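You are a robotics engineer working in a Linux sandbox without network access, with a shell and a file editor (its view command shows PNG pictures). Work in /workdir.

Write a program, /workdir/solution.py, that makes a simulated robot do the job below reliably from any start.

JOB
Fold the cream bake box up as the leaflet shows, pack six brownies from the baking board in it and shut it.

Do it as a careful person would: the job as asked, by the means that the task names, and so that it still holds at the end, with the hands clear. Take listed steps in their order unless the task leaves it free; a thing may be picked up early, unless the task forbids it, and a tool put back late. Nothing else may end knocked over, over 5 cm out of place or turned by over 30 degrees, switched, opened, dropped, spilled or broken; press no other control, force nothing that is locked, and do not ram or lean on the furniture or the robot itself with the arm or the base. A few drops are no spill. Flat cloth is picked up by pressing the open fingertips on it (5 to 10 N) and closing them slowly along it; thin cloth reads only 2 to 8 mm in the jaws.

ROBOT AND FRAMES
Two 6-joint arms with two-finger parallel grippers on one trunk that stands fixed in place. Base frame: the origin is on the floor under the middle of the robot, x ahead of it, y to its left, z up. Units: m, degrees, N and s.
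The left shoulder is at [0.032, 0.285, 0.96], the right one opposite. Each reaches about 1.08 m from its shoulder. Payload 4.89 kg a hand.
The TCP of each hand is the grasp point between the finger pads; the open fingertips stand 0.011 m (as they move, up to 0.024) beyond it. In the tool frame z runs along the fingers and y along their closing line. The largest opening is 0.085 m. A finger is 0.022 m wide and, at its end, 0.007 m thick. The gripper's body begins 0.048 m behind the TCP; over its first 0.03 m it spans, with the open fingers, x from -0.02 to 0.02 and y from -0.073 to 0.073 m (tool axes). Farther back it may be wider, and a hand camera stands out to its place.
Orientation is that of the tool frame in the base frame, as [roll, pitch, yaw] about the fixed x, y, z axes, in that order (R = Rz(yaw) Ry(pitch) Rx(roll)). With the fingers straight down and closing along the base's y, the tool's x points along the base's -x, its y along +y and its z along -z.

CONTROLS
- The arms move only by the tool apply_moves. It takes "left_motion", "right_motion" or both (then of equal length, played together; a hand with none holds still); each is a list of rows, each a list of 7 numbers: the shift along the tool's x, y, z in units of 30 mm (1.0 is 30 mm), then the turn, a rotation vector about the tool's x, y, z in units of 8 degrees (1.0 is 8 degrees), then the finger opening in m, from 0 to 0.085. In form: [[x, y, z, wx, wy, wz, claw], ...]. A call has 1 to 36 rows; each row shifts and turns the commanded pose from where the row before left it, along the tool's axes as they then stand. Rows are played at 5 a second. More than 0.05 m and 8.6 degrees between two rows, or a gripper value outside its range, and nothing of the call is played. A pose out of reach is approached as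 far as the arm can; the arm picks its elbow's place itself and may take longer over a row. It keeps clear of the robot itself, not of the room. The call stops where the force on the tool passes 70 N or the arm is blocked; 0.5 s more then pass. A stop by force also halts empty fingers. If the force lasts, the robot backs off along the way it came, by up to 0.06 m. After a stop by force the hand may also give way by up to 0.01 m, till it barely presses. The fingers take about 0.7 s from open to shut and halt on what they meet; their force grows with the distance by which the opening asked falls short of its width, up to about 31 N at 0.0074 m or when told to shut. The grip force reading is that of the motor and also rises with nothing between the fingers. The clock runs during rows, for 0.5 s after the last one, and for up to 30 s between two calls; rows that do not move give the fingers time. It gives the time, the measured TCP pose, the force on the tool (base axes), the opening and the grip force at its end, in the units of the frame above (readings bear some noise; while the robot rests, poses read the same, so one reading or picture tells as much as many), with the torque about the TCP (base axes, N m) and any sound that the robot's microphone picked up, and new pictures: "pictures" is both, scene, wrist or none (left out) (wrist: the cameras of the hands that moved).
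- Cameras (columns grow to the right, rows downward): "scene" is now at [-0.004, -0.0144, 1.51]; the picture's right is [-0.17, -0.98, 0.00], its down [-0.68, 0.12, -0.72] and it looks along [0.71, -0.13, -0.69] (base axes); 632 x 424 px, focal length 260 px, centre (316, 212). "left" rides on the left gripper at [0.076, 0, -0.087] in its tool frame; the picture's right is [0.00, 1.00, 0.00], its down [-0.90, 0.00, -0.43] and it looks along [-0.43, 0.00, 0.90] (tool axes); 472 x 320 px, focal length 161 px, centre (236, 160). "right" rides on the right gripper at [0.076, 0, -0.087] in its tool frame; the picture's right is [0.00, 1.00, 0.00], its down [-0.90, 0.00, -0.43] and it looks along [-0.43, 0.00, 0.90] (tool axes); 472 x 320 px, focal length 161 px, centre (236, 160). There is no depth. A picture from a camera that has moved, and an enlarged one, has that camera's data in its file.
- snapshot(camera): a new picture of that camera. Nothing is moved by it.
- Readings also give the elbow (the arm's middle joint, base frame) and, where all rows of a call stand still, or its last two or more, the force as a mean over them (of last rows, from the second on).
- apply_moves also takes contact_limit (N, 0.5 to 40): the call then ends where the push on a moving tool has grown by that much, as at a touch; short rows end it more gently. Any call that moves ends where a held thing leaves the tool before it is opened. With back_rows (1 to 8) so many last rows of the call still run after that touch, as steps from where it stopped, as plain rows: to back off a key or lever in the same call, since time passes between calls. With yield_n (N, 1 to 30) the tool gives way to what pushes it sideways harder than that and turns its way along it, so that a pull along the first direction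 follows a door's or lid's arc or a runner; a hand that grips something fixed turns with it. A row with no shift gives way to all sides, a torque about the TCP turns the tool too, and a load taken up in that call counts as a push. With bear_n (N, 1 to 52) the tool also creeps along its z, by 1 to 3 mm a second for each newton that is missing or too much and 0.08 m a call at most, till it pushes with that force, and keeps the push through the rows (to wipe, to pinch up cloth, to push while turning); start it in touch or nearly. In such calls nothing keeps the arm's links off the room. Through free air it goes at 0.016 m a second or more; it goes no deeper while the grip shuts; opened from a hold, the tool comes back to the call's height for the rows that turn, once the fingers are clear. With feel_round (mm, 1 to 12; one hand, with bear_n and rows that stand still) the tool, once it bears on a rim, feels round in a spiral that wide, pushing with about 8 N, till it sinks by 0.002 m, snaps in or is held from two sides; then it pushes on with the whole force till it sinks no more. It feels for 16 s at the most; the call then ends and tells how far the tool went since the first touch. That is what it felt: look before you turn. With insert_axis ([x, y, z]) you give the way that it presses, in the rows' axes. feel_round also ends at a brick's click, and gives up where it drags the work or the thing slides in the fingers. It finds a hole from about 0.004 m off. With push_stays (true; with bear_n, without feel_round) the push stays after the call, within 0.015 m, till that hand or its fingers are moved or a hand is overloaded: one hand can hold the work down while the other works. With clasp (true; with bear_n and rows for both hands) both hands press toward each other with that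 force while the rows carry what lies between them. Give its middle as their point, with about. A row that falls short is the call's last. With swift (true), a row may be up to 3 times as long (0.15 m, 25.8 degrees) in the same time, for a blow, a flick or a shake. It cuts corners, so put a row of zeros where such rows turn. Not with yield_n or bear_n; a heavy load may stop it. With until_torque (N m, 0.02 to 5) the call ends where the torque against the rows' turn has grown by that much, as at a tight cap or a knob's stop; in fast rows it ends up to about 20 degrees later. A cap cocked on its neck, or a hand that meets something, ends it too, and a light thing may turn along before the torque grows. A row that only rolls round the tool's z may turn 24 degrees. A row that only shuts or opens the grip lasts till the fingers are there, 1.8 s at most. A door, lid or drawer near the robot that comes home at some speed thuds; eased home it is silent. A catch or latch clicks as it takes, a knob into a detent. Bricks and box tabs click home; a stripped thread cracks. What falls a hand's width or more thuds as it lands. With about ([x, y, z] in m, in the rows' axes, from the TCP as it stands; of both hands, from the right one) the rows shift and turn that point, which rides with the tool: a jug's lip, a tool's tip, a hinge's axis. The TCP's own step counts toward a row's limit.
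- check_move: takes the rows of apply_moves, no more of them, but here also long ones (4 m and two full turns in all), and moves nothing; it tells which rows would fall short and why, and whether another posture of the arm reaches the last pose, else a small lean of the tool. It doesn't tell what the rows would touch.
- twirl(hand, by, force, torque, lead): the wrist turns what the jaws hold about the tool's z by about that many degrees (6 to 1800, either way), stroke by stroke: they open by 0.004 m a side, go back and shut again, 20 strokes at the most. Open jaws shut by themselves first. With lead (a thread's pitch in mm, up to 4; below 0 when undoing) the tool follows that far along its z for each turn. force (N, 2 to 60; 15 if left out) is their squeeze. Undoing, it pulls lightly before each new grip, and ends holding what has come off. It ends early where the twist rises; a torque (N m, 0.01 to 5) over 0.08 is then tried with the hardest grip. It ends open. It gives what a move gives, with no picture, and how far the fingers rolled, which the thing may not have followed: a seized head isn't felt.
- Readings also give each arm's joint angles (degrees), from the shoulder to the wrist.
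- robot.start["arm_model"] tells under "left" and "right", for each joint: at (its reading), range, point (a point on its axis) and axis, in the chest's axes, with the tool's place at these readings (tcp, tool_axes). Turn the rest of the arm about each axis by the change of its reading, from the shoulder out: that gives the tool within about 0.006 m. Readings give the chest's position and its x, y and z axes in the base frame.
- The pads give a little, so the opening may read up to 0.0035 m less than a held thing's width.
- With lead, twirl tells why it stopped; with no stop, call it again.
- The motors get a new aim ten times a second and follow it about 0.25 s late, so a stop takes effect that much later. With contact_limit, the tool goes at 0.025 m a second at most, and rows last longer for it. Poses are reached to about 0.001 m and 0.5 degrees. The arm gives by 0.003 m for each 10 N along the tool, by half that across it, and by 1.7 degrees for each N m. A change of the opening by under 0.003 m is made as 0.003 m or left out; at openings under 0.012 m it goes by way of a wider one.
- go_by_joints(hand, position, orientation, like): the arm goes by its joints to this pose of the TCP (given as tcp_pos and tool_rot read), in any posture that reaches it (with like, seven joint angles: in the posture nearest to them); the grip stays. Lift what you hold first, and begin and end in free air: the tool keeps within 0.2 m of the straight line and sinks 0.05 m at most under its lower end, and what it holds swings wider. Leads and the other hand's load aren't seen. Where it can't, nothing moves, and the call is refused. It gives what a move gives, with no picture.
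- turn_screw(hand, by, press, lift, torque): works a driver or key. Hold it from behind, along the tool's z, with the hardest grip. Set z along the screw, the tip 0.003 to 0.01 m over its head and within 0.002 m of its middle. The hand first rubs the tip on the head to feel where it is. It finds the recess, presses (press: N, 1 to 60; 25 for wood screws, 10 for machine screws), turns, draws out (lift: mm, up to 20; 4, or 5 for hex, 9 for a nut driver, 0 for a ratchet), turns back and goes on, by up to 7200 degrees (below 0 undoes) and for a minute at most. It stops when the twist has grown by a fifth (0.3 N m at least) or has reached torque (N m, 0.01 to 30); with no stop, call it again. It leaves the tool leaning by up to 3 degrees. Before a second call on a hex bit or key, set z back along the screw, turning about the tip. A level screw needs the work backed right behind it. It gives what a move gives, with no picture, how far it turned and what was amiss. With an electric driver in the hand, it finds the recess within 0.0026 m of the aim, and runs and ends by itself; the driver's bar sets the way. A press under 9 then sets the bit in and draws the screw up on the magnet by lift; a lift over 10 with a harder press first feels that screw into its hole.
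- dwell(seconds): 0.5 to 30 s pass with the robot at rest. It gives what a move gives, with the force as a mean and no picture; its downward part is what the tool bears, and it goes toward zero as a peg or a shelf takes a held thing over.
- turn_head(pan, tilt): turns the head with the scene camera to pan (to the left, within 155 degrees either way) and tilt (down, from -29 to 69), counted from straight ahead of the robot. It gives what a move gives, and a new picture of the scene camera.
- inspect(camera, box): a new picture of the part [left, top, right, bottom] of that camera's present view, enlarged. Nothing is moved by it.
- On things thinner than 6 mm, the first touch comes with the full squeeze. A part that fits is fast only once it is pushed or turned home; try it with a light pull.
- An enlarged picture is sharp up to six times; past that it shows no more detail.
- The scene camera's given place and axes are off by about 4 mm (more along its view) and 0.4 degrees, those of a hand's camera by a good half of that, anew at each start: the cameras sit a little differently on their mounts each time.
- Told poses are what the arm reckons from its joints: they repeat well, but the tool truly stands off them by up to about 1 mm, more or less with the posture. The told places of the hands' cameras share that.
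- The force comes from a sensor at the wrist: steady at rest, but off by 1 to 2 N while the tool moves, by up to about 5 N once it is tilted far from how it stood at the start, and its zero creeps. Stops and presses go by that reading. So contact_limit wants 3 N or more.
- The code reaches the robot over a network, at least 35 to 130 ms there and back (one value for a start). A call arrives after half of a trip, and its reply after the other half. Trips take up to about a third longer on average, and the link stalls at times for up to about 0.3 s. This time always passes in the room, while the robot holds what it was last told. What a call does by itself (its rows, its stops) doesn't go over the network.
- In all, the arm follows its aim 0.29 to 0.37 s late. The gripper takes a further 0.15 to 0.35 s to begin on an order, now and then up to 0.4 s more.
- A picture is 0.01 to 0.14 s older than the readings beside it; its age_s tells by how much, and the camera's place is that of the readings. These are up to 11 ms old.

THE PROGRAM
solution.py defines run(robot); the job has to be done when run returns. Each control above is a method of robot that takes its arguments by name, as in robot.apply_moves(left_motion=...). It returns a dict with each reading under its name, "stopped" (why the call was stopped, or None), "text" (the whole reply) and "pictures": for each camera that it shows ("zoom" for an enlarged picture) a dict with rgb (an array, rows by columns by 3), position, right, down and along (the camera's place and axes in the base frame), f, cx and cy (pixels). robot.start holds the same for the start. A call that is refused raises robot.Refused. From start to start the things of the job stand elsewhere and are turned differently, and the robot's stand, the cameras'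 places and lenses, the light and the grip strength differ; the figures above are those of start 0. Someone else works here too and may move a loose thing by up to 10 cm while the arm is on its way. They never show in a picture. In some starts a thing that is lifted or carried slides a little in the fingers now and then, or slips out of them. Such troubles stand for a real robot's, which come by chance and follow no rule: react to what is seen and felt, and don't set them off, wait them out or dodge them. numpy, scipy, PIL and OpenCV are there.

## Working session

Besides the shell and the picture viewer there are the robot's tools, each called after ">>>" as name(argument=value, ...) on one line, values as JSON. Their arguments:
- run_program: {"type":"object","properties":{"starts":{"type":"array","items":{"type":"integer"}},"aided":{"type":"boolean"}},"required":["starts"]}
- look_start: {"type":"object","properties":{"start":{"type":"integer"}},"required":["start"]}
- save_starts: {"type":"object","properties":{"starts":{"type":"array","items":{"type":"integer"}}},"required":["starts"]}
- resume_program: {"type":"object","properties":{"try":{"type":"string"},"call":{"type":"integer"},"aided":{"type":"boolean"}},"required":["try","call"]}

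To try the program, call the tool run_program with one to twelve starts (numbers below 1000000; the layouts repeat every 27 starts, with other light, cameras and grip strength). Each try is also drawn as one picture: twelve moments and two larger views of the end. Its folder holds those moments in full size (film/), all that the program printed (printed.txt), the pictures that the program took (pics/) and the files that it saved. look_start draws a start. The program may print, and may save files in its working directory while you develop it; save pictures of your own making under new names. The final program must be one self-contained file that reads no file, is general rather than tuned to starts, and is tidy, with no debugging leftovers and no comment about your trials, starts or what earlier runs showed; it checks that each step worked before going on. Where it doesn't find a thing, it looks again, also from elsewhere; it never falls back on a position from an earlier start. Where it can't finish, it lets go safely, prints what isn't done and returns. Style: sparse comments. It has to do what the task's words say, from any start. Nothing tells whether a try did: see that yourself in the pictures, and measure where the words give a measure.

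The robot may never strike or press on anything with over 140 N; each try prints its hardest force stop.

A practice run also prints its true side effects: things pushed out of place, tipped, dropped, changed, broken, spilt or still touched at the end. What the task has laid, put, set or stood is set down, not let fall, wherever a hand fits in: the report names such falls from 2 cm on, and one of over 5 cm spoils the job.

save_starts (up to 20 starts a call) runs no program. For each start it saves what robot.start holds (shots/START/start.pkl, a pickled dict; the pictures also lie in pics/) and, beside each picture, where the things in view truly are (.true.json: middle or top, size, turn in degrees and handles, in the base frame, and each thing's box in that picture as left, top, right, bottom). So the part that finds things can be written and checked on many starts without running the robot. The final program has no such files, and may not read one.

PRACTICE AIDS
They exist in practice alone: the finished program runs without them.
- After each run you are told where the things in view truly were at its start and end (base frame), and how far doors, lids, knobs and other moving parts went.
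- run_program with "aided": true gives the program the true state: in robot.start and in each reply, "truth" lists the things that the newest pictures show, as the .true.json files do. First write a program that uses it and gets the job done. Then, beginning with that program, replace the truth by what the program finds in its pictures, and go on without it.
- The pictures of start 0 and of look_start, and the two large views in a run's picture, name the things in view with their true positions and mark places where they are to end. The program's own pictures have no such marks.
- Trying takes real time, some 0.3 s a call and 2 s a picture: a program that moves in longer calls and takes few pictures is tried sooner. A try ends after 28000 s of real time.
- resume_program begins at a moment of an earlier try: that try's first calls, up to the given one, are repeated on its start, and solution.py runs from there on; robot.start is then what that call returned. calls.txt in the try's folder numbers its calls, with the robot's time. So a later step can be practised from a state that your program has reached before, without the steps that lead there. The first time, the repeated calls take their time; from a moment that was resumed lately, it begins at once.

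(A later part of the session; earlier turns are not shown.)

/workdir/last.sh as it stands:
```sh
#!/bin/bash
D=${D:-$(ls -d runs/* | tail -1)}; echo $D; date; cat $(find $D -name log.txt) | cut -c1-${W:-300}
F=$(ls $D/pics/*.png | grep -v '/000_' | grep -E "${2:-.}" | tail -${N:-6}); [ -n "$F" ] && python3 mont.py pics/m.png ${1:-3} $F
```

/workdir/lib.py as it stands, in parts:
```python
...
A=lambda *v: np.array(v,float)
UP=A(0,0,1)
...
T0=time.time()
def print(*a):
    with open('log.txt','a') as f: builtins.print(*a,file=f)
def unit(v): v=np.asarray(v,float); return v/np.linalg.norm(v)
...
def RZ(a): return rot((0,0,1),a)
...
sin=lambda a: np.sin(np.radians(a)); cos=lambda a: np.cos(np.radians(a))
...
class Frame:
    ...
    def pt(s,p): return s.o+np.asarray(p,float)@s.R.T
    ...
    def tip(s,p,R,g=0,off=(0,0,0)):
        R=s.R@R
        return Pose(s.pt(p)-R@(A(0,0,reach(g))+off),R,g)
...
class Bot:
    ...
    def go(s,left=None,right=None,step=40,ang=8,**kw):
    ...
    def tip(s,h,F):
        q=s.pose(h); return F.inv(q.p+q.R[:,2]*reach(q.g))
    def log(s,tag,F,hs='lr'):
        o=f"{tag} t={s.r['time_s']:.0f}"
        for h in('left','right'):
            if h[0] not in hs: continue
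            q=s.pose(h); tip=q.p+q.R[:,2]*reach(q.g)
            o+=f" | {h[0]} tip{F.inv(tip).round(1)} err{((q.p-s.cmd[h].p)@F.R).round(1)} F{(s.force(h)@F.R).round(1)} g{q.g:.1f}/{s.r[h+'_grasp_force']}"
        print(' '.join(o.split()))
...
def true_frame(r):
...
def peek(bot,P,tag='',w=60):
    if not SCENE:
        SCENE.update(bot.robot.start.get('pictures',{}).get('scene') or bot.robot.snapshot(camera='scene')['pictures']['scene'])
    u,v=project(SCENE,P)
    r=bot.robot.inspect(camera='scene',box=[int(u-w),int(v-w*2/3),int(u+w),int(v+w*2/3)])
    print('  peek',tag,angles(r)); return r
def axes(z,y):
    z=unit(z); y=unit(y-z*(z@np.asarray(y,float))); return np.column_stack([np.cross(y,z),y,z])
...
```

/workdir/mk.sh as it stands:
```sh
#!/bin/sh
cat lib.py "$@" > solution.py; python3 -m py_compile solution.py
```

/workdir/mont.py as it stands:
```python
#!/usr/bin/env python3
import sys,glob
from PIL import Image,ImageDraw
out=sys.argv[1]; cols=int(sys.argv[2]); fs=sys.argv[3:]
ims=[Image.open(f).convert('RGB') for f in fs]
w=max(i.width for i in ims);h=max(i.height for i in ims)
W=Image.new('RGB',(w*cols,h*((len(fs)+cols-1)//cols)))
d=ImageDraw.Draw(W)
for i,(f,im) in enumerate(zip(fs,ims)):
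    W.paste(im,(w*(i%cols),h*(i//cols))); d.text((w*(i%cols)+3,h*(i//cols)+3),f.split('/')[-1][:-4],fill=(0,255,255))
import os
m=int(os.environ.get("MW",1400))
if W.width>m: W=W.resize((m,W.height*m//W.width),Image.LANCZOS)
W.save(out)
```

View /workdir/pics/m.png

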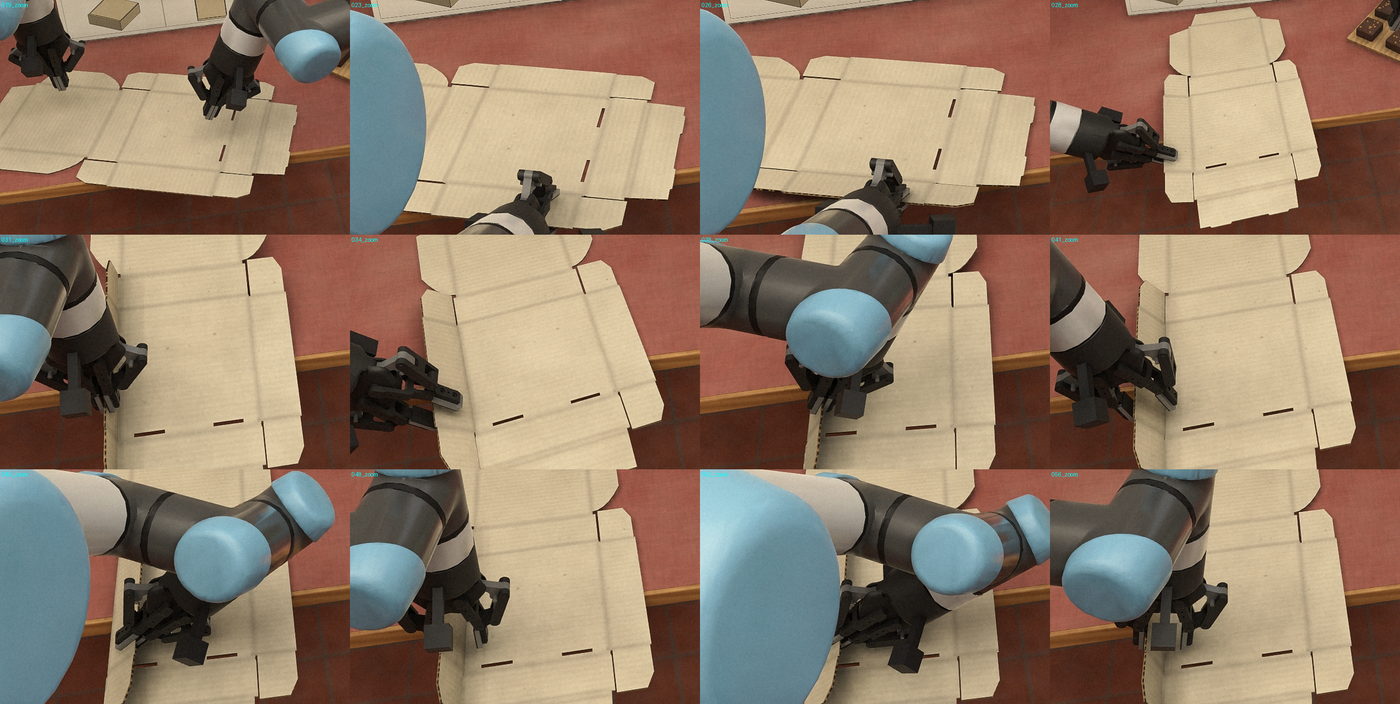

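```bash
cd /workdir
cat > st.py <<'E'
def look(b,F,tag='',w=70,at=(0,0,30)):
    r=peek(b,F.pt(at),tag,w)
    try:
        G=true_frame(r); return G if np.isfinite(G.yaw) else F
    except Exception: return F
def lean(F,toward,tilt,flip=1):
    t=unit(A(*toward,0)); return axes(-(t*sin(tilt)+UP*cos(tilt)),np.cross(UP,t)*flip)
def natural(F,R,want=(-1,0,0)):
    return R if (F.R@R)[:,0]@A(*want)>=0 else R@RZ(180)
def hold_pose(F,at,toward,tilt,g,z,cam=(-1,0,0)):
    return F.tip((*at,3+z+11*sin(tilt)),natural(F,lean(F,toward,tilt),cam),g)
def plane_pose(F,hinge,out,u,w,e,g,R_like=None,off=0,cam=(-1,0,0)):
    out=A(*out,0); d=-(out*cos(e)+UP*sin(e)); n=-out*sin(e)+UP*cos(e)
    R=axes(d,n)
    if (F.R@np.cross(UP,out))@A(*cam)*(np.cross(UP,out)@R[:,0])<0: R=R@RZ(180)
    return F.tip(A(*hinge,1.5)+out*u+UP*w-n*off,R,g)
def rod(F,hinge,out,L,a,e=42,back=0,cam=(-1,0,0),lap=14):
    E=A(cos(a),sin(a)); m=A(sin(a),-cos(a)); d=-A(cos(e),sin(e)); n=A(-sin(e),cos(e))
    if a<=e: c=L*E+1.5*m+d*lap-n*7
    else: c=(L-lap)*E+1.5*m-n*np.clip(3*cos(a-e),-1,1)*6
    c=c-d*back
    return plane_pose(F,hinge,out,*c,e,0,cam=cam)
E
cat > e7.py <<'E'
def run(robot):
    b=Bot(robot); F=true_frame(robot.start); edge=615
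    H=lambda F,z: hold_pose(F,(0,30),(-1,0),0,70,z)
    b.go(left=H(F,25)); b.go(left=H(F,-4),step=8); b.log('press',F,'l')
    d=A(edge-25-F.pt((-120,-40,0))[0],40,0); F=Frame(*(F.o+d)[:2],F.yaw)
    b.go(left=H(F,-4),step=12); b.log('drag',F,'l')
    b.go(left=[H(F,60),b.cmd['left']+(-100,200,150)])
    F=look(b,F); print(F.o,F.yaw)
    Y=-40
    Hr=lambda z: hold_pose(F,(35,Y+10),(0,-1),30,70,z,(0,1,0))
    R=lambda a,**k: rod(F,(-86.5,Y),(-1,0),51.5,a,cam=(0,-1,0),**k)
    b.go(right=Hr(40),left=R(-10,back=40)+(0,0,60))
    b.go(right=Hr(-11),left=R(-10,back=40),step=12); b.log('hold',F); b.hold='right'
    b.go(left=R(-10),step=12); b.log('under',F)
    a0=-10
    for a in(40,90,135,155,170):
        b.go(left=[R(x) for x in np.linspace(a0,a,int((a-a0)/9)+2)[1:]]); b.log(f'fold {a}',F); look(b,F); a0=a
        if a>150:
            b.go(left=[R(x) for x in np.linspace(a0,60,8)[1:]]); look(b,F,'rel'); a0=60
    b.go(left=[R(x) for x in np.linspace(60,170,12)[1:]]); robot.dwell(seconds=15); b.log('dwell',F); look(b,F)
    b.go(left=[R(x) for x in np.linspace(170,60,8)[1:]]); look(b,F,'rel')
    print(time.time()-T0)
E
sh mk.sh st.py e7.py
```

```text
(no output)
```

>>> run_program(starts=[2], aided=true)

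```text
start 2: the program ran to its end; ended at 54 s after 27 calls; force stops 0; side effects: bake box is still touched; picture: runs/012_start2/film.png
truly, at the start (base frame, m): cream bake box middle [0.767, 0.048, 0.741], turned -14.0 degrees; brownie middle [0.909, -0.24, 0.761], turned 155.0 degrees; cream bake box inside top [0.768, 0.05, 0.743], turned -14.0 degrees; brownie middle [0.874, -0.315, 0.761], turned 155.0 degrees; brownie middle [0.77, -0.359, 0.761], turned 158.0 degrees; brownie middle [0.839, -0.39, 0.761], turned 155.0 degrees; brownie middle [0.805, -0.283, 0.761], turned 153.0 degrees; brownie middle [0.839, -0.208, 0.761], turned 151.0 degrees; cream bake box left side middle [0.659, 0.075, 0.741], turned to 0.0 degrees (shut 90.0, open 0.0); cream bake box left back ear middle [0.687, 0.189, 0.741], turned to 0.0 degrees (shut 90.0, open 0.0); cream bake box back wall middle [0.796, 0.162, 0.741], turned to -0.0 degrees (shut 90.0, open 0.0); cream bake box left front ear middle [0.63, -0.039, 0.741], turned to -0.0 degrees (shut 90.0, open 0.0); cream bake box left lid wing middle [0.725, 0.299, 0.741], turned to 0.0 degrees (shut 90.0, open 0.0); cream bake box lid middle [0.823, 0.271, 0.741], turned to 0.0 degrees (shut 90.0, open 0.0); cream bake box front wall middle [0.739, -0.065, 0.741], turned to -0.0 degrees (shut 90.0, open 0.0); cream bake box wall top middle [0.732, -0.093, 0.741], turned to -0.0 degrees (shut 90.0, open 0.0)
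truly, at the end (base frame, m): cream bake box middle [0.729, 0.076, 0.741], turned -15.0 degrees; brownie middle [0.909, -0.24, 0.761], turned 155.0 degrees; cream bake box inside top [0.729, 0.078, 0.743], turned -15.0 degrees; brownie middle [0.874, -0.315, 0.761], turned 155.0 degrees; brownie middle [0.77, -0.359, 0.761], turned 158.0 degrees; brownie middle [0.839, -0.39, 0.761], turned 155.0 degrees; brownie middle [0.805, -0.283, 0.761], turned 153.0 degrees; brownie middle [0.839, -0.208, 0.761], turned 151.0 degrees; cream bake box left side middle [0.647, 0.098, 0.767], turned to 93.6 degrees (shut 90.0, open 0.0); cream bake box left front ear middle [0.601, -0.005, 0.768], turned to -36.2 degrees (shut 90.0, open 0.0); cream bake box front wall middle [0.699, -0.037, 0.742], turned to 0.0 degrees (shut 90.0, open 0.0); cream bake box right side middle [0.837, 0.047, 0.742], turned to 0.0 degrees (shut 90.0, open 0.0); cream bake box right front ear middle [0.807, -0.066, 0.742], turned to 0.0 degrees (shut 90.0, open 0.0); cream bake box wall top middle [0.691, -0.065, 0.742], turned to -0.0 degrees (shut 90.0, open 0.0); cream bake box inner wall middle [0.684, -0.092, 0.742], turned to -0.0 degrees (shut 90.0, open 0.0); cream bake box left back ear middle [0.659, 0.21, 0.768], turned to -36.2 degrees (shut 90.0, open 0.0)
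truly, parts that move: cream bake box left side turns from 90 (shut) to 0 (open) degrees: 0 at the start, 0 to 156.6 on the way, 93.6 at the end; cream bake box left back ear turns from 90 (shut) to 0 (open) degrees: 0 at the start, -64.9 to 0 on the way, -36.2 at the end; cream bake box back wall turns from 90 (shut) to 0 (open) degrees: -0 at the start, -0 to -0 on the way, 0 at the end; cream bake box left front ear turns from 90 (shut) to 0 (open) degrees: -0 at the start, -64.9 to -0 on the way, -36.2 at the end; cream bake box left lid wing turns from 90 (shut) to 0 (open) degrees: 0 at the start, 0 to 0 on the way, 0 at the end; cream bake box lid turns from 90 (shut) to 0 (open) degrees: 0 at the start, 0 to 0 on the way, 0 at the end; cream bake box front wall turns from 90 (shut) to 0 (open) degrees: -0 at the start, -0 to -0 on the way, 0 at the end; cream bake box wall top turns from 90 (shut) to 0 (open) degrees: -0 at the start, -0 to -0 on the way, -0 at the end
```

```bash
cd /workdir; N=12 bash last.sh 4
```

```text
runs/012_start2
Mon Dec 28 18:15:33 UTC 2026
press t=4 | l tip[ 0.6 29.3 2.8] err[ 0.5 -0.7 3.5] F[-2.4 0. 7.4] g70.8/1.7
drag t=6 | l tip[ 1.7 29.4 3.1] err[ 1.6 -0.6 3.8] F[ 3.4 -1.7 6.5] g70.8/2.2
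  peek  box[0.723, 0.078, 0.742],-15.0,0 llw=0 lbe=0 l=0 bw=-0 lf=0 ls=0 rlw=0 rbe=0
[723.26750258  77.98152917 740.        ] -15.440783714141093
hold t=15 | l tip[-161.4 -40.1 3.3] err[-0.4 -0.2 0. ] F[-0.3 -3.4 0.6] g0.0/22.8 | r tip[ 36.3 -29.8 7.7] err[1.4 0.2 9.9] F[-1.7 1.9 18.8] g70.8/5.7
under t=16 | l tip[-131.1 -39.5 -23.2] err[0.1 0.4 0.3] F[-0.4 -3.5 0.1] g0.0/23.3 | r tip[ 36.3 -29.7 7.6] err[1.4 0.2 9.9] F[-1.9 2.1 18.5] g70.3/6.0
fold 40 t=18 | l tip[-121.3 -40.1 17.7] err[ 0. -0.2 -1.1] F[-1.3 -3.1 -5.4] g0.0/23.3 | r tip[ 36.4 -29.7 7.6] err[1.5 0.2 9.9] F[-1.2 2.1 19. ] g70.3/5.6
  peek  box[0.724, 0.078, 0.742],-15.0,0 ls=45 lfe=0 rs=0 fw=0 rfe=0 wt=-0 iw=-0 bw=0
fold 90 t=20 | l tip[-92.6 -39.8 34.7] err[-0.5 0.1 0.2] F[-3.9 -3.2 -2.6] g0.0/23.2 | r tip[ 36.5 -29.7 7.6] err[1.5 0.2 9.9] F[-1.3 2.2 18.6] g70.3/6.2
  peek  box[0.724, 0.078, 0.741],-15.0,0 ls=86 lfe=0 rs=0 fw=0 rfe=0 wt=-0 iw=-0 lbe=0
fold 135 t=22 | l tip[-61.4 -40.3 31.4] err[-1. -0.4 1.6] F[-5. -3.3 0.8] g0.0/26.6 | r tip[ 36.5 -29.7 7.6] err[1.5 0.2 9.9] F[-1.3 1.9 18.8] g70.3/6.1
  peek  box[0.724, 0.078, 0.741],-15.0,0 ls=131 lfe=0 rs=0 fw=0 rfe=0 wt=-0 iw=-0 lbe=0
fold 155 t=25 | l tip[-51.1 -40.4 27.3] err[-2. -0.4 4.1] F[-9.6 -3.8 6.3] g0.0/23.0 | r tip[ 37.1 -30.1 7.6] err[2. 0.1 9.6] F[ 0. 1.4 17.6] g71.6/5.3
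  peek  box[0.727, 0.077, 0.741],-15.0,0 ls=142 lfe=-16 fw=0 rs=0 rfe=0 wt=-0 iw=-0 lbe=-16
  peek rel box[0.727, 0.077, 0.741],-15.0,0 ls=76 fw=0 lfe=-2 rs=0 rfe=0 wt=-0 iw=-0 bw=0
fold 170 t=31 | l tip[-50. -40.3 22.9] err[-4.3 -0.4 8.8] F[-15.2 -2.1 18.6] g0.0/23.7 | r tip[ 37.7 -30.1 7.6] err[ 2.6 -0.1 9.7] F[ 3.9 2. 15.9] g71.2/6.9
  peek  box[0.728, 0.076, 0.741],-15.0,0 ls=147 lfe=-28 fw=0 rs=0 rfe=0 wt=-0 iw=-0 lbe=-28
  peek rel box[0.728, 0.076, 0.741],-15.0,0 ls=81 fw=0 lfe=-13 rs=0 rfe=0 wt=-0 iw=-0 bw=0
dwell t=36 | l tip[-49.3 -40.1 21.9] err[-3.6 -0.2 7.8] F[-14.9 -2.5 16. ] g0.0/23.5 | r tip[ 38.2 -30.3 7.3] err[ 3. -0.3 9.4] F[ 3.1 2.3 15.7] g71.2/7.0
  peek  box[0.729, 0.076, 0.741],-15.0,0 ls=157 lfe=-65 fw=0 rs=0 wt=-0 rfe=0 lbe=-65 iw=-0
  peek rel box[0.729, 0.076, 0.741],-15.0,0 ls=94 lfe=-36 fw=0 rs=0 rfe=0 wt=-0 iw=-0 lbe=-36
104.38336944580078
```

View /workdir/pics/m.png

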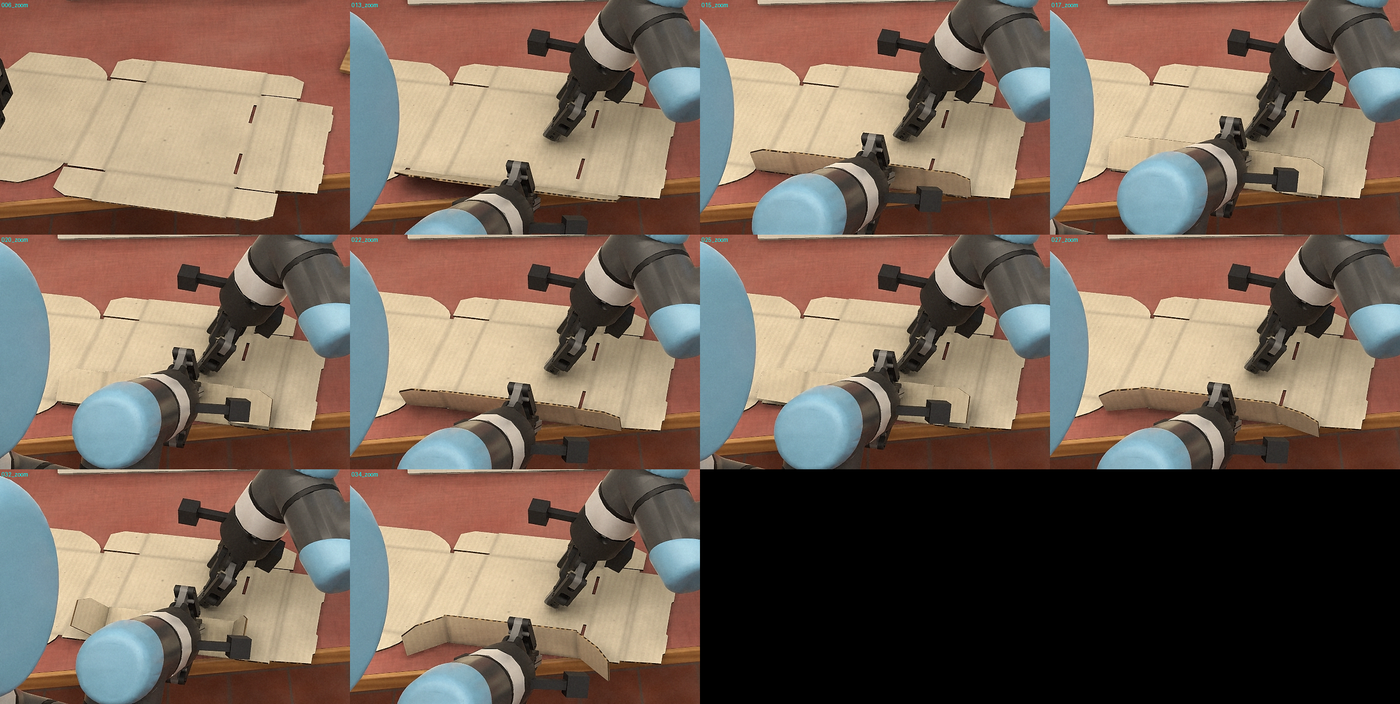

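```bash
cd /workdir && ls && cat lib.py
```

```text
__pycache__
e1.py
e2.py
e3.py
e4.py
e5.py
e6.py
e7.py
geo.py
kin.py
last.sh
lib.py
lib0.py
mk.sh
mont.py
ortho.py
pics
runs
shots
show_truth.py
solution.py
st.py
start0
summ.py
t1.py
tab.py
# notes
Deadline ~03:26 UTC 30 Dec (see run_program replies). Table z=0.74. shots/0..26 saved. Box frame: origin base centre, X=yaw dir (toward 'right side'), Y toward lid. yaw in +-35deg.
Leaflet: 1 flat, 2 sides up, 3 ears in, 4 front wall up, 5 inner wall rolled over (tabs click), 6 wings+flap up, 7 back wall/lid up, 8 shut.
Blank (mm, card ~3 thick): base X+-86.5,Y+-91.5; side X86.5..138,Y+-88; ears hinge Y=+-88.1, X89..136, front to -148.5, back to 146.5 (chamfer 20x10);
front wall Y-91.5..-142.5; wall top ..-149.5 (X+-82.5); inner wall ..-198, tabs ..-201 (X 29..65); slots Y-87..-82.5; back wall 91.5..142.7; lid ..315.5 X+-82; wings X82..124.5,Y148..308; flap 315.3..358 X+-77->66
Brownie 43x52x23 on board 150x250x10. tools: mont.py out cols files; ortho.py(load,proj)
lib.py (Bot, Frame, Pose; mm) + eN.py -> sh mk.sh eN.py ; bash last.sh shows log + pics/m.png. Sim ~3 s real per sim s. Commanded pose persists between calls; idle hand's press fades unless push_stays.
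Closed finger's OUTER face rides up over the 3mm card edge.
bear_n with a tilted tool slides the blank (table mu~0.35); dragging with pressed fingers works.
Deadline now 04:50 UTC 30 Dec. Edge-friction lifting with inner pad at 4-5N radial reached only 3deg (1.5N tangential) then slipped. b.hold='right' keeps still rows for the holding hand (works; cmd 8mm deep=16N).
Table 1.23x0.72, near edge x~0.61-0.68 parallel to y (layout 14: turned ~-42deg). Board often 2-5cm from blank's front end; leaflet foot ~0.38 behind near edge.
import numpy as np, cv2
from scipy.spatial.transform import Rotation as Rot
A=lambda *v: np.array(v,float)
UP=A(0,0,1)
import builtins,time
T0=time.time()
def print(*a):
    with open('log.txt','a') as f: builtins.print(*a,file=f)
def unit(v): v=np.asarray(v,float); return v/np.linalg.norm(v)
def Rof(rpy): return Rot.from_euler('xyz', rpy, degrees=True).as_matrix()
def rot(axis,deg): return Rot.from_rotvec(unit(axis)*np.radians(deg)).as_matrix()
def RX(a): return rot((1,0,0),a)
def RY(a): return rot((0,1,0),a)
def RZ(a): return rot((0,0,1),a)
DOWN=np.diag([-1.,1,-1])
sin=lambda a: np.sin(np.radians(a)); cos=lambda a: np.cos(np.radians(a))
def reach(g): return 11+np.sqrt(57.5**2-(g/2-5.5)**2)-44
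class Pose:
    def __init__(s,p,R,g): s.p=np.asarray(p,float); s.R=R; s.g=float(g)
    def __add__(s,v): return Pose(s.p+np.asarray(v,float),s.R,s.g)
    def grip(s,g): return Pose(s.p,s.R,g)
class Frame:
    def __init__(s,x,y,yaw,z=740.): s.o=A(x,y,z); s.yaw=yaw; s.R=RZ(yaw)
    def pt(s,p): return s.o+np.asarray(p,float)@s.R.T
    def inv(s,p): return (np.asarray(p,float)-s.o)@s.R
    def tip(s,p,R,g=0,off=(0,0,0)):
        R=s.R@R
        return Pose(s.pt(p)-R@(A(0,0,reach(g))+off),R,g)
def between(a,b,step=40,ang=8,n=None):
    rv=Rot.from_matrix(a.R.T@b.R).as_rotvec()
    n=n or max(1,int(np.ceil(max(np.linalg.norm(b.p-a.p)/step,np.degrees(np.linalg.norm(rv))/ang)-1e-6)))
    return [Pose(a.p+(b.p-a.p)*i/n,a.R@Rot.from_rotvec(rv*i/n).as_matrix(),b.g) for i in range(1,n+1)]
class Bot:
    def __init__(s,robot):
        s.robot=robot; s.r=robot.start; s.cmd={}; s.hold=None
        for h in('left','right'): s.cmd[h]=s.pose(h); s.cmd[h].g=min(85,max(0,s.cmd[h].g)) if s.cmd[h].g>1.5 else 0
    def pose(s,h): return Pose(A(*s.r[h+'_tcp_pos'])*1000,Rof(s.r[h+'_tool_rot']),s.r[h+'_finger_gap']*1000)
    def force(s,h): return A(*s.r[h+'_wrist_force'])
    def sync(s,h): s.cmd[h]=s.pose(h).grip(s.cmd[h].g)
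    def rows(s,h,path):
        out=[];a=s.cmd[h]
        for b in path:
            out.append([float(v) for v in(*(a.R.T@(b.p-a.p)/30),*(Rot.from_matrix(a.R.T@b.R).as_rotvec(degrees=True)/8),b.g/1000)]); a=b
        return out
    def go(s,left=None,right=None,step=40,ang=8,**kw):
        paths={}
        for h,w in(('left',left),('right',right)):
            if w is None and s.hold==h: w=s.cmd[h]
            if w is None: continue
            a=s.cmd[h]; paths[h]=[]
            for b in([w] if isinstance(w,Pose) else w): paths[h]+=between(a,b,step,ang); a=b
        n=max(map(len,paths.values()))
        for h in paths: paths[h]+=[paths[h][-1]]*(n-len(paths[h]))
        for i in range(0,n,36):
            k=dict(kw)
            if i+36<n: k.pop('pictures',None)
            s.r=s.robot.apply_moves(**{h+'_motion':s.rows(h,p[i:i+36]) for h,p in paths.items()},**k)
            for h,p in paths.items(): s.cmd[h]=p[i:i+36][-1]
            extra=[l for l in s.r['text'].split('\n') if not l.startswith(('time_s','left_','right_','chest','head','left joints','right joints'))]
            if extra: print('   !',' | '.join(extra).replace('the force on the tool changed by as much as was asked; the commanded pose now lies on the row\'s line, as far along as the tool got','touch')[:300])
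            if s.r['stopped']:
                for h in paths:
                    if h!=s.hold: s.sync(h)
                break
        return s.r
    def tip(s,h,F):
        q=s.pose(h); return F.inv(q.p+q.R[:,2]*reach(q.g))
    def log(s,tag,F,hs='lr'):
        o=f"{tag} t={s.r['time_s']:.0f}"
        for h in('left','right'):
            if h[0] not in hs: continue
            q=s.pose(h); tip=q.p+q.R[:,2]*reach(q.g)
            o+=f" | {h[0]} tip{F.inv(tip).round(1)} err{((q.p-s.cmd[h].p)@F.R).round(1)} F{(s.force(h)@F.R).round(1)} g{q.g:.1f}/{s.r[h+'_grasp_force']}"
        print(' '.join(o.split()))
np.set_printoptions(suppress=True,linewidth=200)
def project(c,P):
    d=np.asarray(P)/1000-np.array(c['position']); z=d@np.array(c['along'])
    return np.stack([c['cx']+c['f']*(d@np.array(c['right']))/z, c['cy']+c['f']*(d@np.array(c['down']))/z],-1)
def angles(r):
    return ' '.join((''.join(w[0] for w in t['name'][15:].split())+f"={t['now']:.0f}") if 'now' in t else f"box{t['centre']},{t['yaw']},{t['tilt']}" for t in r.get('truth',[]) if 'now' in t or t['name']=='cream bake box')
def true_frame(r):
    T={t['name'][15:]:t for t in r['truth'] if t['name'].startswith('cream')}
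    M={'left side':(-86.5,0),'right side':(86.5,0),'back wall':(0,91.5),'front wall':(0,-91.5)}
    if abs(T.get('back wall',{}).get('now',9))<2:
        M['lid']=(0,142.7)
        if abs(T.get('lid',{}).get('now',0))<2: M.update({'lid flap':(0,315.3),'left lid wing':(-82.1,229.5),'right lid wing':(82.1,229.5)})
    a=[M[k] for k in M if k in T]; b=[T[k]['pivot'][:2] for k in M if k in T]
    if '' in T: a.append((0,0)); b.append(T['']['centre'][:2])
    a=np.array(a)@[1,1j]; b=np.array(b)@[1000,1000j]
    w=np.sum((b-b.mean())*np.conj(a-a.mean())); w/=abs(w); o=b.mean()-w*a.mean()
    return Frame(o.real,o.imag,np.degrees(np.angle(w)))
SCENE={}
def peek(bot,P,tag='',w=60):
    if not SCENE:
        SCENE.update(bot.robot.start.get('pictures',{}).get('scene') or bot.robot.snapshot(camera='scene')['pictures']['scene'])
    u,v=project(SCENE,P)
    r=bot.robot.inspect(camera='scene',box=[int(u-w),int(v-w*2/3),int(u+w),int(v+w*2/3)])
    print('  peek',tag,angles(r)); return r
def axes(z,y):
    z=unit(z); y=unit(y-z*(z@np.asarray(y,float))); return np.column_stack([np.cross(y,z),y,z])
def about(F,pose,pt,axis,deg):
    R=rot(F.R@A(*axis),deg); c=F.pt(pt); return Pose(c+R@(pose.p-c),R@pose.R,pose.g)
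def fold_pose(F,hinge,out,a,r,g,n=0,flip=1,da=0):
    """tip centre r from the hinge along a flap folded by a, n off its mid-plane to the inside"""
    out=A(*out); e=out*cos(a)+UP*sin(a); m=-out*sin(a)+UP*cos(a)
    a+=da; z=-(out*cos(a)+UP*sin(a)); y=(-out*sin(a)+UP*cos(a))*flip
    return F.tip(A(*hinge)+e*r+m*n,axes(z,y),g)
def press(b,want,step=2.0):
    """lower the hands till each bears its force"""
    b.go(**{h:[b.cmd[h]]*2 for h in want}); z={h:b.force(h)[2] for h in want}
    for i in range(8):
        miss={h:want[h]-(b.force(h)[2]-z[h]) for h in want}
        if all(m<0.25*want[h] for h,m in miss.items()): return True
        b.go(**{h:b.cmd[h]+(0,0,-min(m*0.45,6)) for h,m in miss.items()},step=3)
def drag(b,F,G,f=9):
    Rr=RX(25)@DOWN; Rl=DOWN
    W=Frame(0,0,0,0)
    b.go(right=W.tip(F.pt((0,-60,10)),Rr,0),left=W.tip(F.pt((0,220,8)),Rl,0))
    press(b,{'left':f,'right':f}); b.log('press',F)
    n=int(max(np.linalg.norm(G.o-F.o)/12,abs(G.yaw-F.yaw)/3))+1
    Fs=[Frame(*(F.o+(G.o-F.o)*t)[:2],F.yaw+(G.yaw-F.yaw)*t) for t in np.linspace(0,1,n+1)[1:]]
    b.go(**{h:[b.cmd[h]+(f.pt((0,y,0))-F.pt((0,y,0))) for f in Fs] for h,y in(('left',220),('right',-60))}); b.log('dragged',G)
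    b.go(left=b.cmd['left']+(0,0,60),right=b.cmd['right']+(0,0,60))
```

```bash
cd /workdir && cat st.py e7.py mk.sh last.sh kin.py t1.py; nproc; free -g
```

```text
def look(b,F,tag='',w=70,at=(0,0,30)):
    r=peek(b,F.pt(at),tag,w)
    try:
        G=true_frame(r); return G if np.isfinite(G.yaw) else F
    except Exception: return F
def lean(F,toward,tilt,flip=1):
    t=unit(A(*toward,0)); return axes(-(t*sin(tilt)+UP*cos(tilt)),np.cross(UP,t)*flip)
def natural(F,R,want=(-1,0,0)):
    return R if (F.R@R)[:,0]@A(*want)>=0 else R@RZ(180)
def hold_pose(F,at,toward,tilt,g,z,cam=(-1,0,0)):
    return F.tip((*at,3+z+11*sin(tilt)),natural(F,lean(F,toward,tilt),cam),g)
def plane_pose(F,hinge,out,u,w,e,g,R_like=None,off=0,cam=(-1,0,0)):
    out=A(*out,0); d=-(out*cos(e)+UP*sin(e)); n=-out*sin(e)+UP*cos(e)
    R=axes(d,n)
    if (F.R@np.cross(UP,out))@A(*cam)*(np.cross(UP,out)@R[:,0])<0: R=R@RZ(180)
    return F.tip(A(*hinge,1.5)+out*u+UP*w-n*off,R,g)
def rod(F,hinge,out,L,a,e=42,back=0,cam=(-1,0,0),lap=14):
    E=A(cos(a),sin(a)); m=A(sin(a),-cos(a)); d=-A(cos(e),sin(e)); n=A(-sin(e),cos(e))
    if a<=e: c=L*E+1.5*m+d*lap-n*7
    else: c=(L-lap)*E+1.5*m-n*np.clip(3*cos(a-e),-1,1)*6
    c=c-d*back
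    return plane_pose(F,hinge,out,*c,e,0,cam=cam)
def run(robot):
    b=Bot(robot); F=true_frame(robot.start); edge=615
    H=lambda F,z: hold_pose(F,(0,30),(-1,0),0,70,z)
    b.go(left=H(F,25)); b.go(left=H(F,-4),step=8); b.log('press',F,'l')
    d=A(edge-25-F.pt((-120,-40,0))[0],40,0); F=Frame(*(F.o+d)[:2],F.yaw)
    b.go(left=H(F,-4),step=12); b.log('drag',F,'l')
    b.go(left=[H(F,60),b.cmd['left']+(-100,200,150)])
    F=look(b,F); print(F.o,F.yaw)
    Y=-40
    Hr=lambda z: hold_pose(F,(35,Y+10),(0,-1),30,70,z,(0,1,0))
    R=lambda a,**k: rod(F,(-86.5,Y),(-1,0),51.5,a,cam=(0,-1,0),**k)
    b.go(right=Hr(40),left=R(-10,back=40)+(0,0,60))
    b.go(right=Hr(-11),left=R(-10,back=40),step=12); b.log('hold',F); b.hold='right'
    b.go(left=R(-10),step=12); b.log('under',F)
    a0=-10
    for a in(40,90,135,155,170):
        b.go(left=[R(x) for x in np.linspace(a0,a,int((a-a0)/9)+2)[1:]]); b.log(f'fold {a}',F); look(b,F); a0=a
        if a>150:
            b.go(left=[R(x) for x in np.linspace(a0,60,8)[1:]]); look(b,F,'rel'); a0=60
    b.go(left=[R(x) for x in np.linspace(60,170,12)[1:]]); robot.dwell(seconds=15); b.log('dwell',F); look(b,F)
    b.go(left=[R(x) for x in np.linspace(170,60,8)[1:]]); look(b,F,'rel')
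    print(time.time()-T0)
#!/bin/sh
cat lib.py "$@" > solution.py; python3 -m py_compile solution.py
#!/bin/bash
D=${D:-$(ls -d runs/* | tail -1)}; echo $D; date; cat $(find $D -name log.txt) | cut -c1-${W:-300}
F=$(ls $D/pics/*.png | grep -v '/000_' | grep -E "${2:-.}" | tail -${N:-6}); [ -n "$F" ] && python3 mont.py pics/m.png ${1:-3} $F
import pickle
from lib import *
from builtins import print
ST=pickle.load(open('/workdir/shots/0/start.pkl','rb'))
class Arm:
    def __init__(s,h,st=ST):
        m=st['arm_model'][h]; k=[0,1,3,4,5,6]
        s.at=np.array(m['at'])[k]; s.rng=np.array(m['range'])[k]; s.pt=np.array(m['point'])[k]*1000+A(0,0,960); s.ax=np.array([unit(m['axis'][i]) for i in k])
        s.tcp=np.array(m['tcp'])*1000+A(0,0,960); s.R=Rot.from_matrix(np.array(m['tool_axes']).T).as_matrix(); s.q=s.at.copy()
    def fk(s,q):
        R=np.eye(3);t=np.zeros(3);P=[];W=[]
        Rs=Rot.from_rotvec(s.ax*np.radians(q-s.at)[:,None]).as_matrix()
        for i in range(6):
            P.append(R@s.pt[i]+t);W.append(R@s.ax[i]); R=R@Rs[i]; t=P[-1]-R@s.pt[i]
        return R@s.tcp+t,R@s.R,np.array(P),np.array(W)
    def ik(s,pose,q=None,it=30):
        q=(s.q if q is None else q).copy()
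        for _ in range(it):
            p,R,P,W=s.fk(q); e=np.r_[(pose.p-p)/300,Rot.from_matrix(pose.R@R.T).as_rotvec()]
            if np.abs(e).max()<1e-3: break
            J=np.vstack([np.cross(W,p-P).T/300,W.T]); d=J.T@np.linalg.solve(J@J.T+1e-4*np.eye(6),e)
            q=np.clip(q+np.degrees(d)*min(1,.3/np.abs(d).max()),s.rng[:,0],s.rng[:,1])
        s.q=q; return q,np.linalg.norm(e)*300
    def pose(s): p,R,_,_=s.fk(s.q); return Pose(p,R,0)
    def follow(s,path,tag=None):
        a=s.pose();worst=0;Q=[]
        for b in([path] if isinstance(path,Pose) else path):
            for c in between(a,b): q,e=s.ik(c); worst=max(worst,e); Q.append(q)
            a=b
        Q=np.array(Q)
        if tag: print(tag,'err %.1f'%worst,'end',q.round(0),'min',Q.min(0).round(0),'max',Q.max(0).round(0),'step %.0f'%(np.abs(np.diff(Q,axis=0)).max() if len(Q)>1 else 0))
        return worst
from kin import *
for yc,edge,ty in((50,615,0),(250,680,0),(290,740,-42)):
    print(yc,edge)
    L=Arm('left');R=Arm('right')
    P=lambda F,a,r,g,n=0: fold_pose(F,(-86.5,-55,1.5),(-1,0,0),a,r,g,n,-1)
    Q=lambda F,a,r,g,n=0: fold_pose(F,(86.5,-55,1.5),(1,0,0),a,r,g,n,1)
    Fs=[Frame(edge+cos(ty)*(100-95*t),yc+sin(ty)*(100-95*t),ty-25-65*t) for t in np.linspace(0,1,9)]
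    L.follow(P(Fs[0],40,110,0),'pre'); L.follow([P(F,40,16,0) for F in Fs],'turn')
    L.follow([P(Fs[-1],a,16,0) for a in range(40,151,10)],'fold')
    R.follow(Q(Fs[-1],40,110,0),'rpre');R.follow([Q(Fs[-1],a,16,0) for a in range(40,151,10)],'rfold')
2
               total        used        free      shared  buff/cache   available
Mem:               3           0           3           0           0           3
Swap:              0           0           0
```

```bash
cd /workdir && ls pics runs runs/012* shots/0 shots/0/pics start0/pics; cat tab.py; python3 tab.py
```

```text
pics:
m.png
m0.png
m1.png
m2.png
ortho.png

runs:
003_start4
004_start4
005_start2
006_start2
007_start2
008_start2
009_start2
010_start0
011_start0
012_start2

runs/012_start2:
calls.txt
film
film.png
log.txt
pics
printed.txt
solution.py

shots/0:
pics
start.pkl

shots/0/pics:
000_left.json
000_left.png
000_left.true.json
000_right.json
000_right.png
000_right.true.json
000_scene.json
000_scene.png
000_scene.true.json

start0/pics:
000_left.json
000_left.png
000_right.json
000_right.png
000_scene.json
000_scene.png
import numpy as np,cv2,json,glob
from ortho import load,proj
X,Y=np.meshgrid(np.arange(1400,400,-5),np.arange(950,-650,-5),indexing='ij')
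P=np.stack([X,Y,X*0+740],-1)/1000
T=[]
for s in range(27):
    c=load(f'shots/{s}/pics/000_scene.png');u,v=proj(c,P)
    o=cv2.remap(c['rgb'],u.astype('f')-.5,v.astype('f')-.5,cv2.INTER_LINEAR)
    for x in(600,800,1000,1200): cv2.line(o,(0,(1400-x)//5),(12,(1400-x)//5),(0,255,255))
    cv2.line(o,(190,190),(190,200),(0,255,255)); cv2.putText(o,str(s),(15,15),0,.5,(0,255,255)); T.append(o)
T+=[T[0]*0]*3
cv2.imwrite('pics/m.png',np.vstack([np.hstack(T[i*5:i*5+5]) for i in range(6)]))
```

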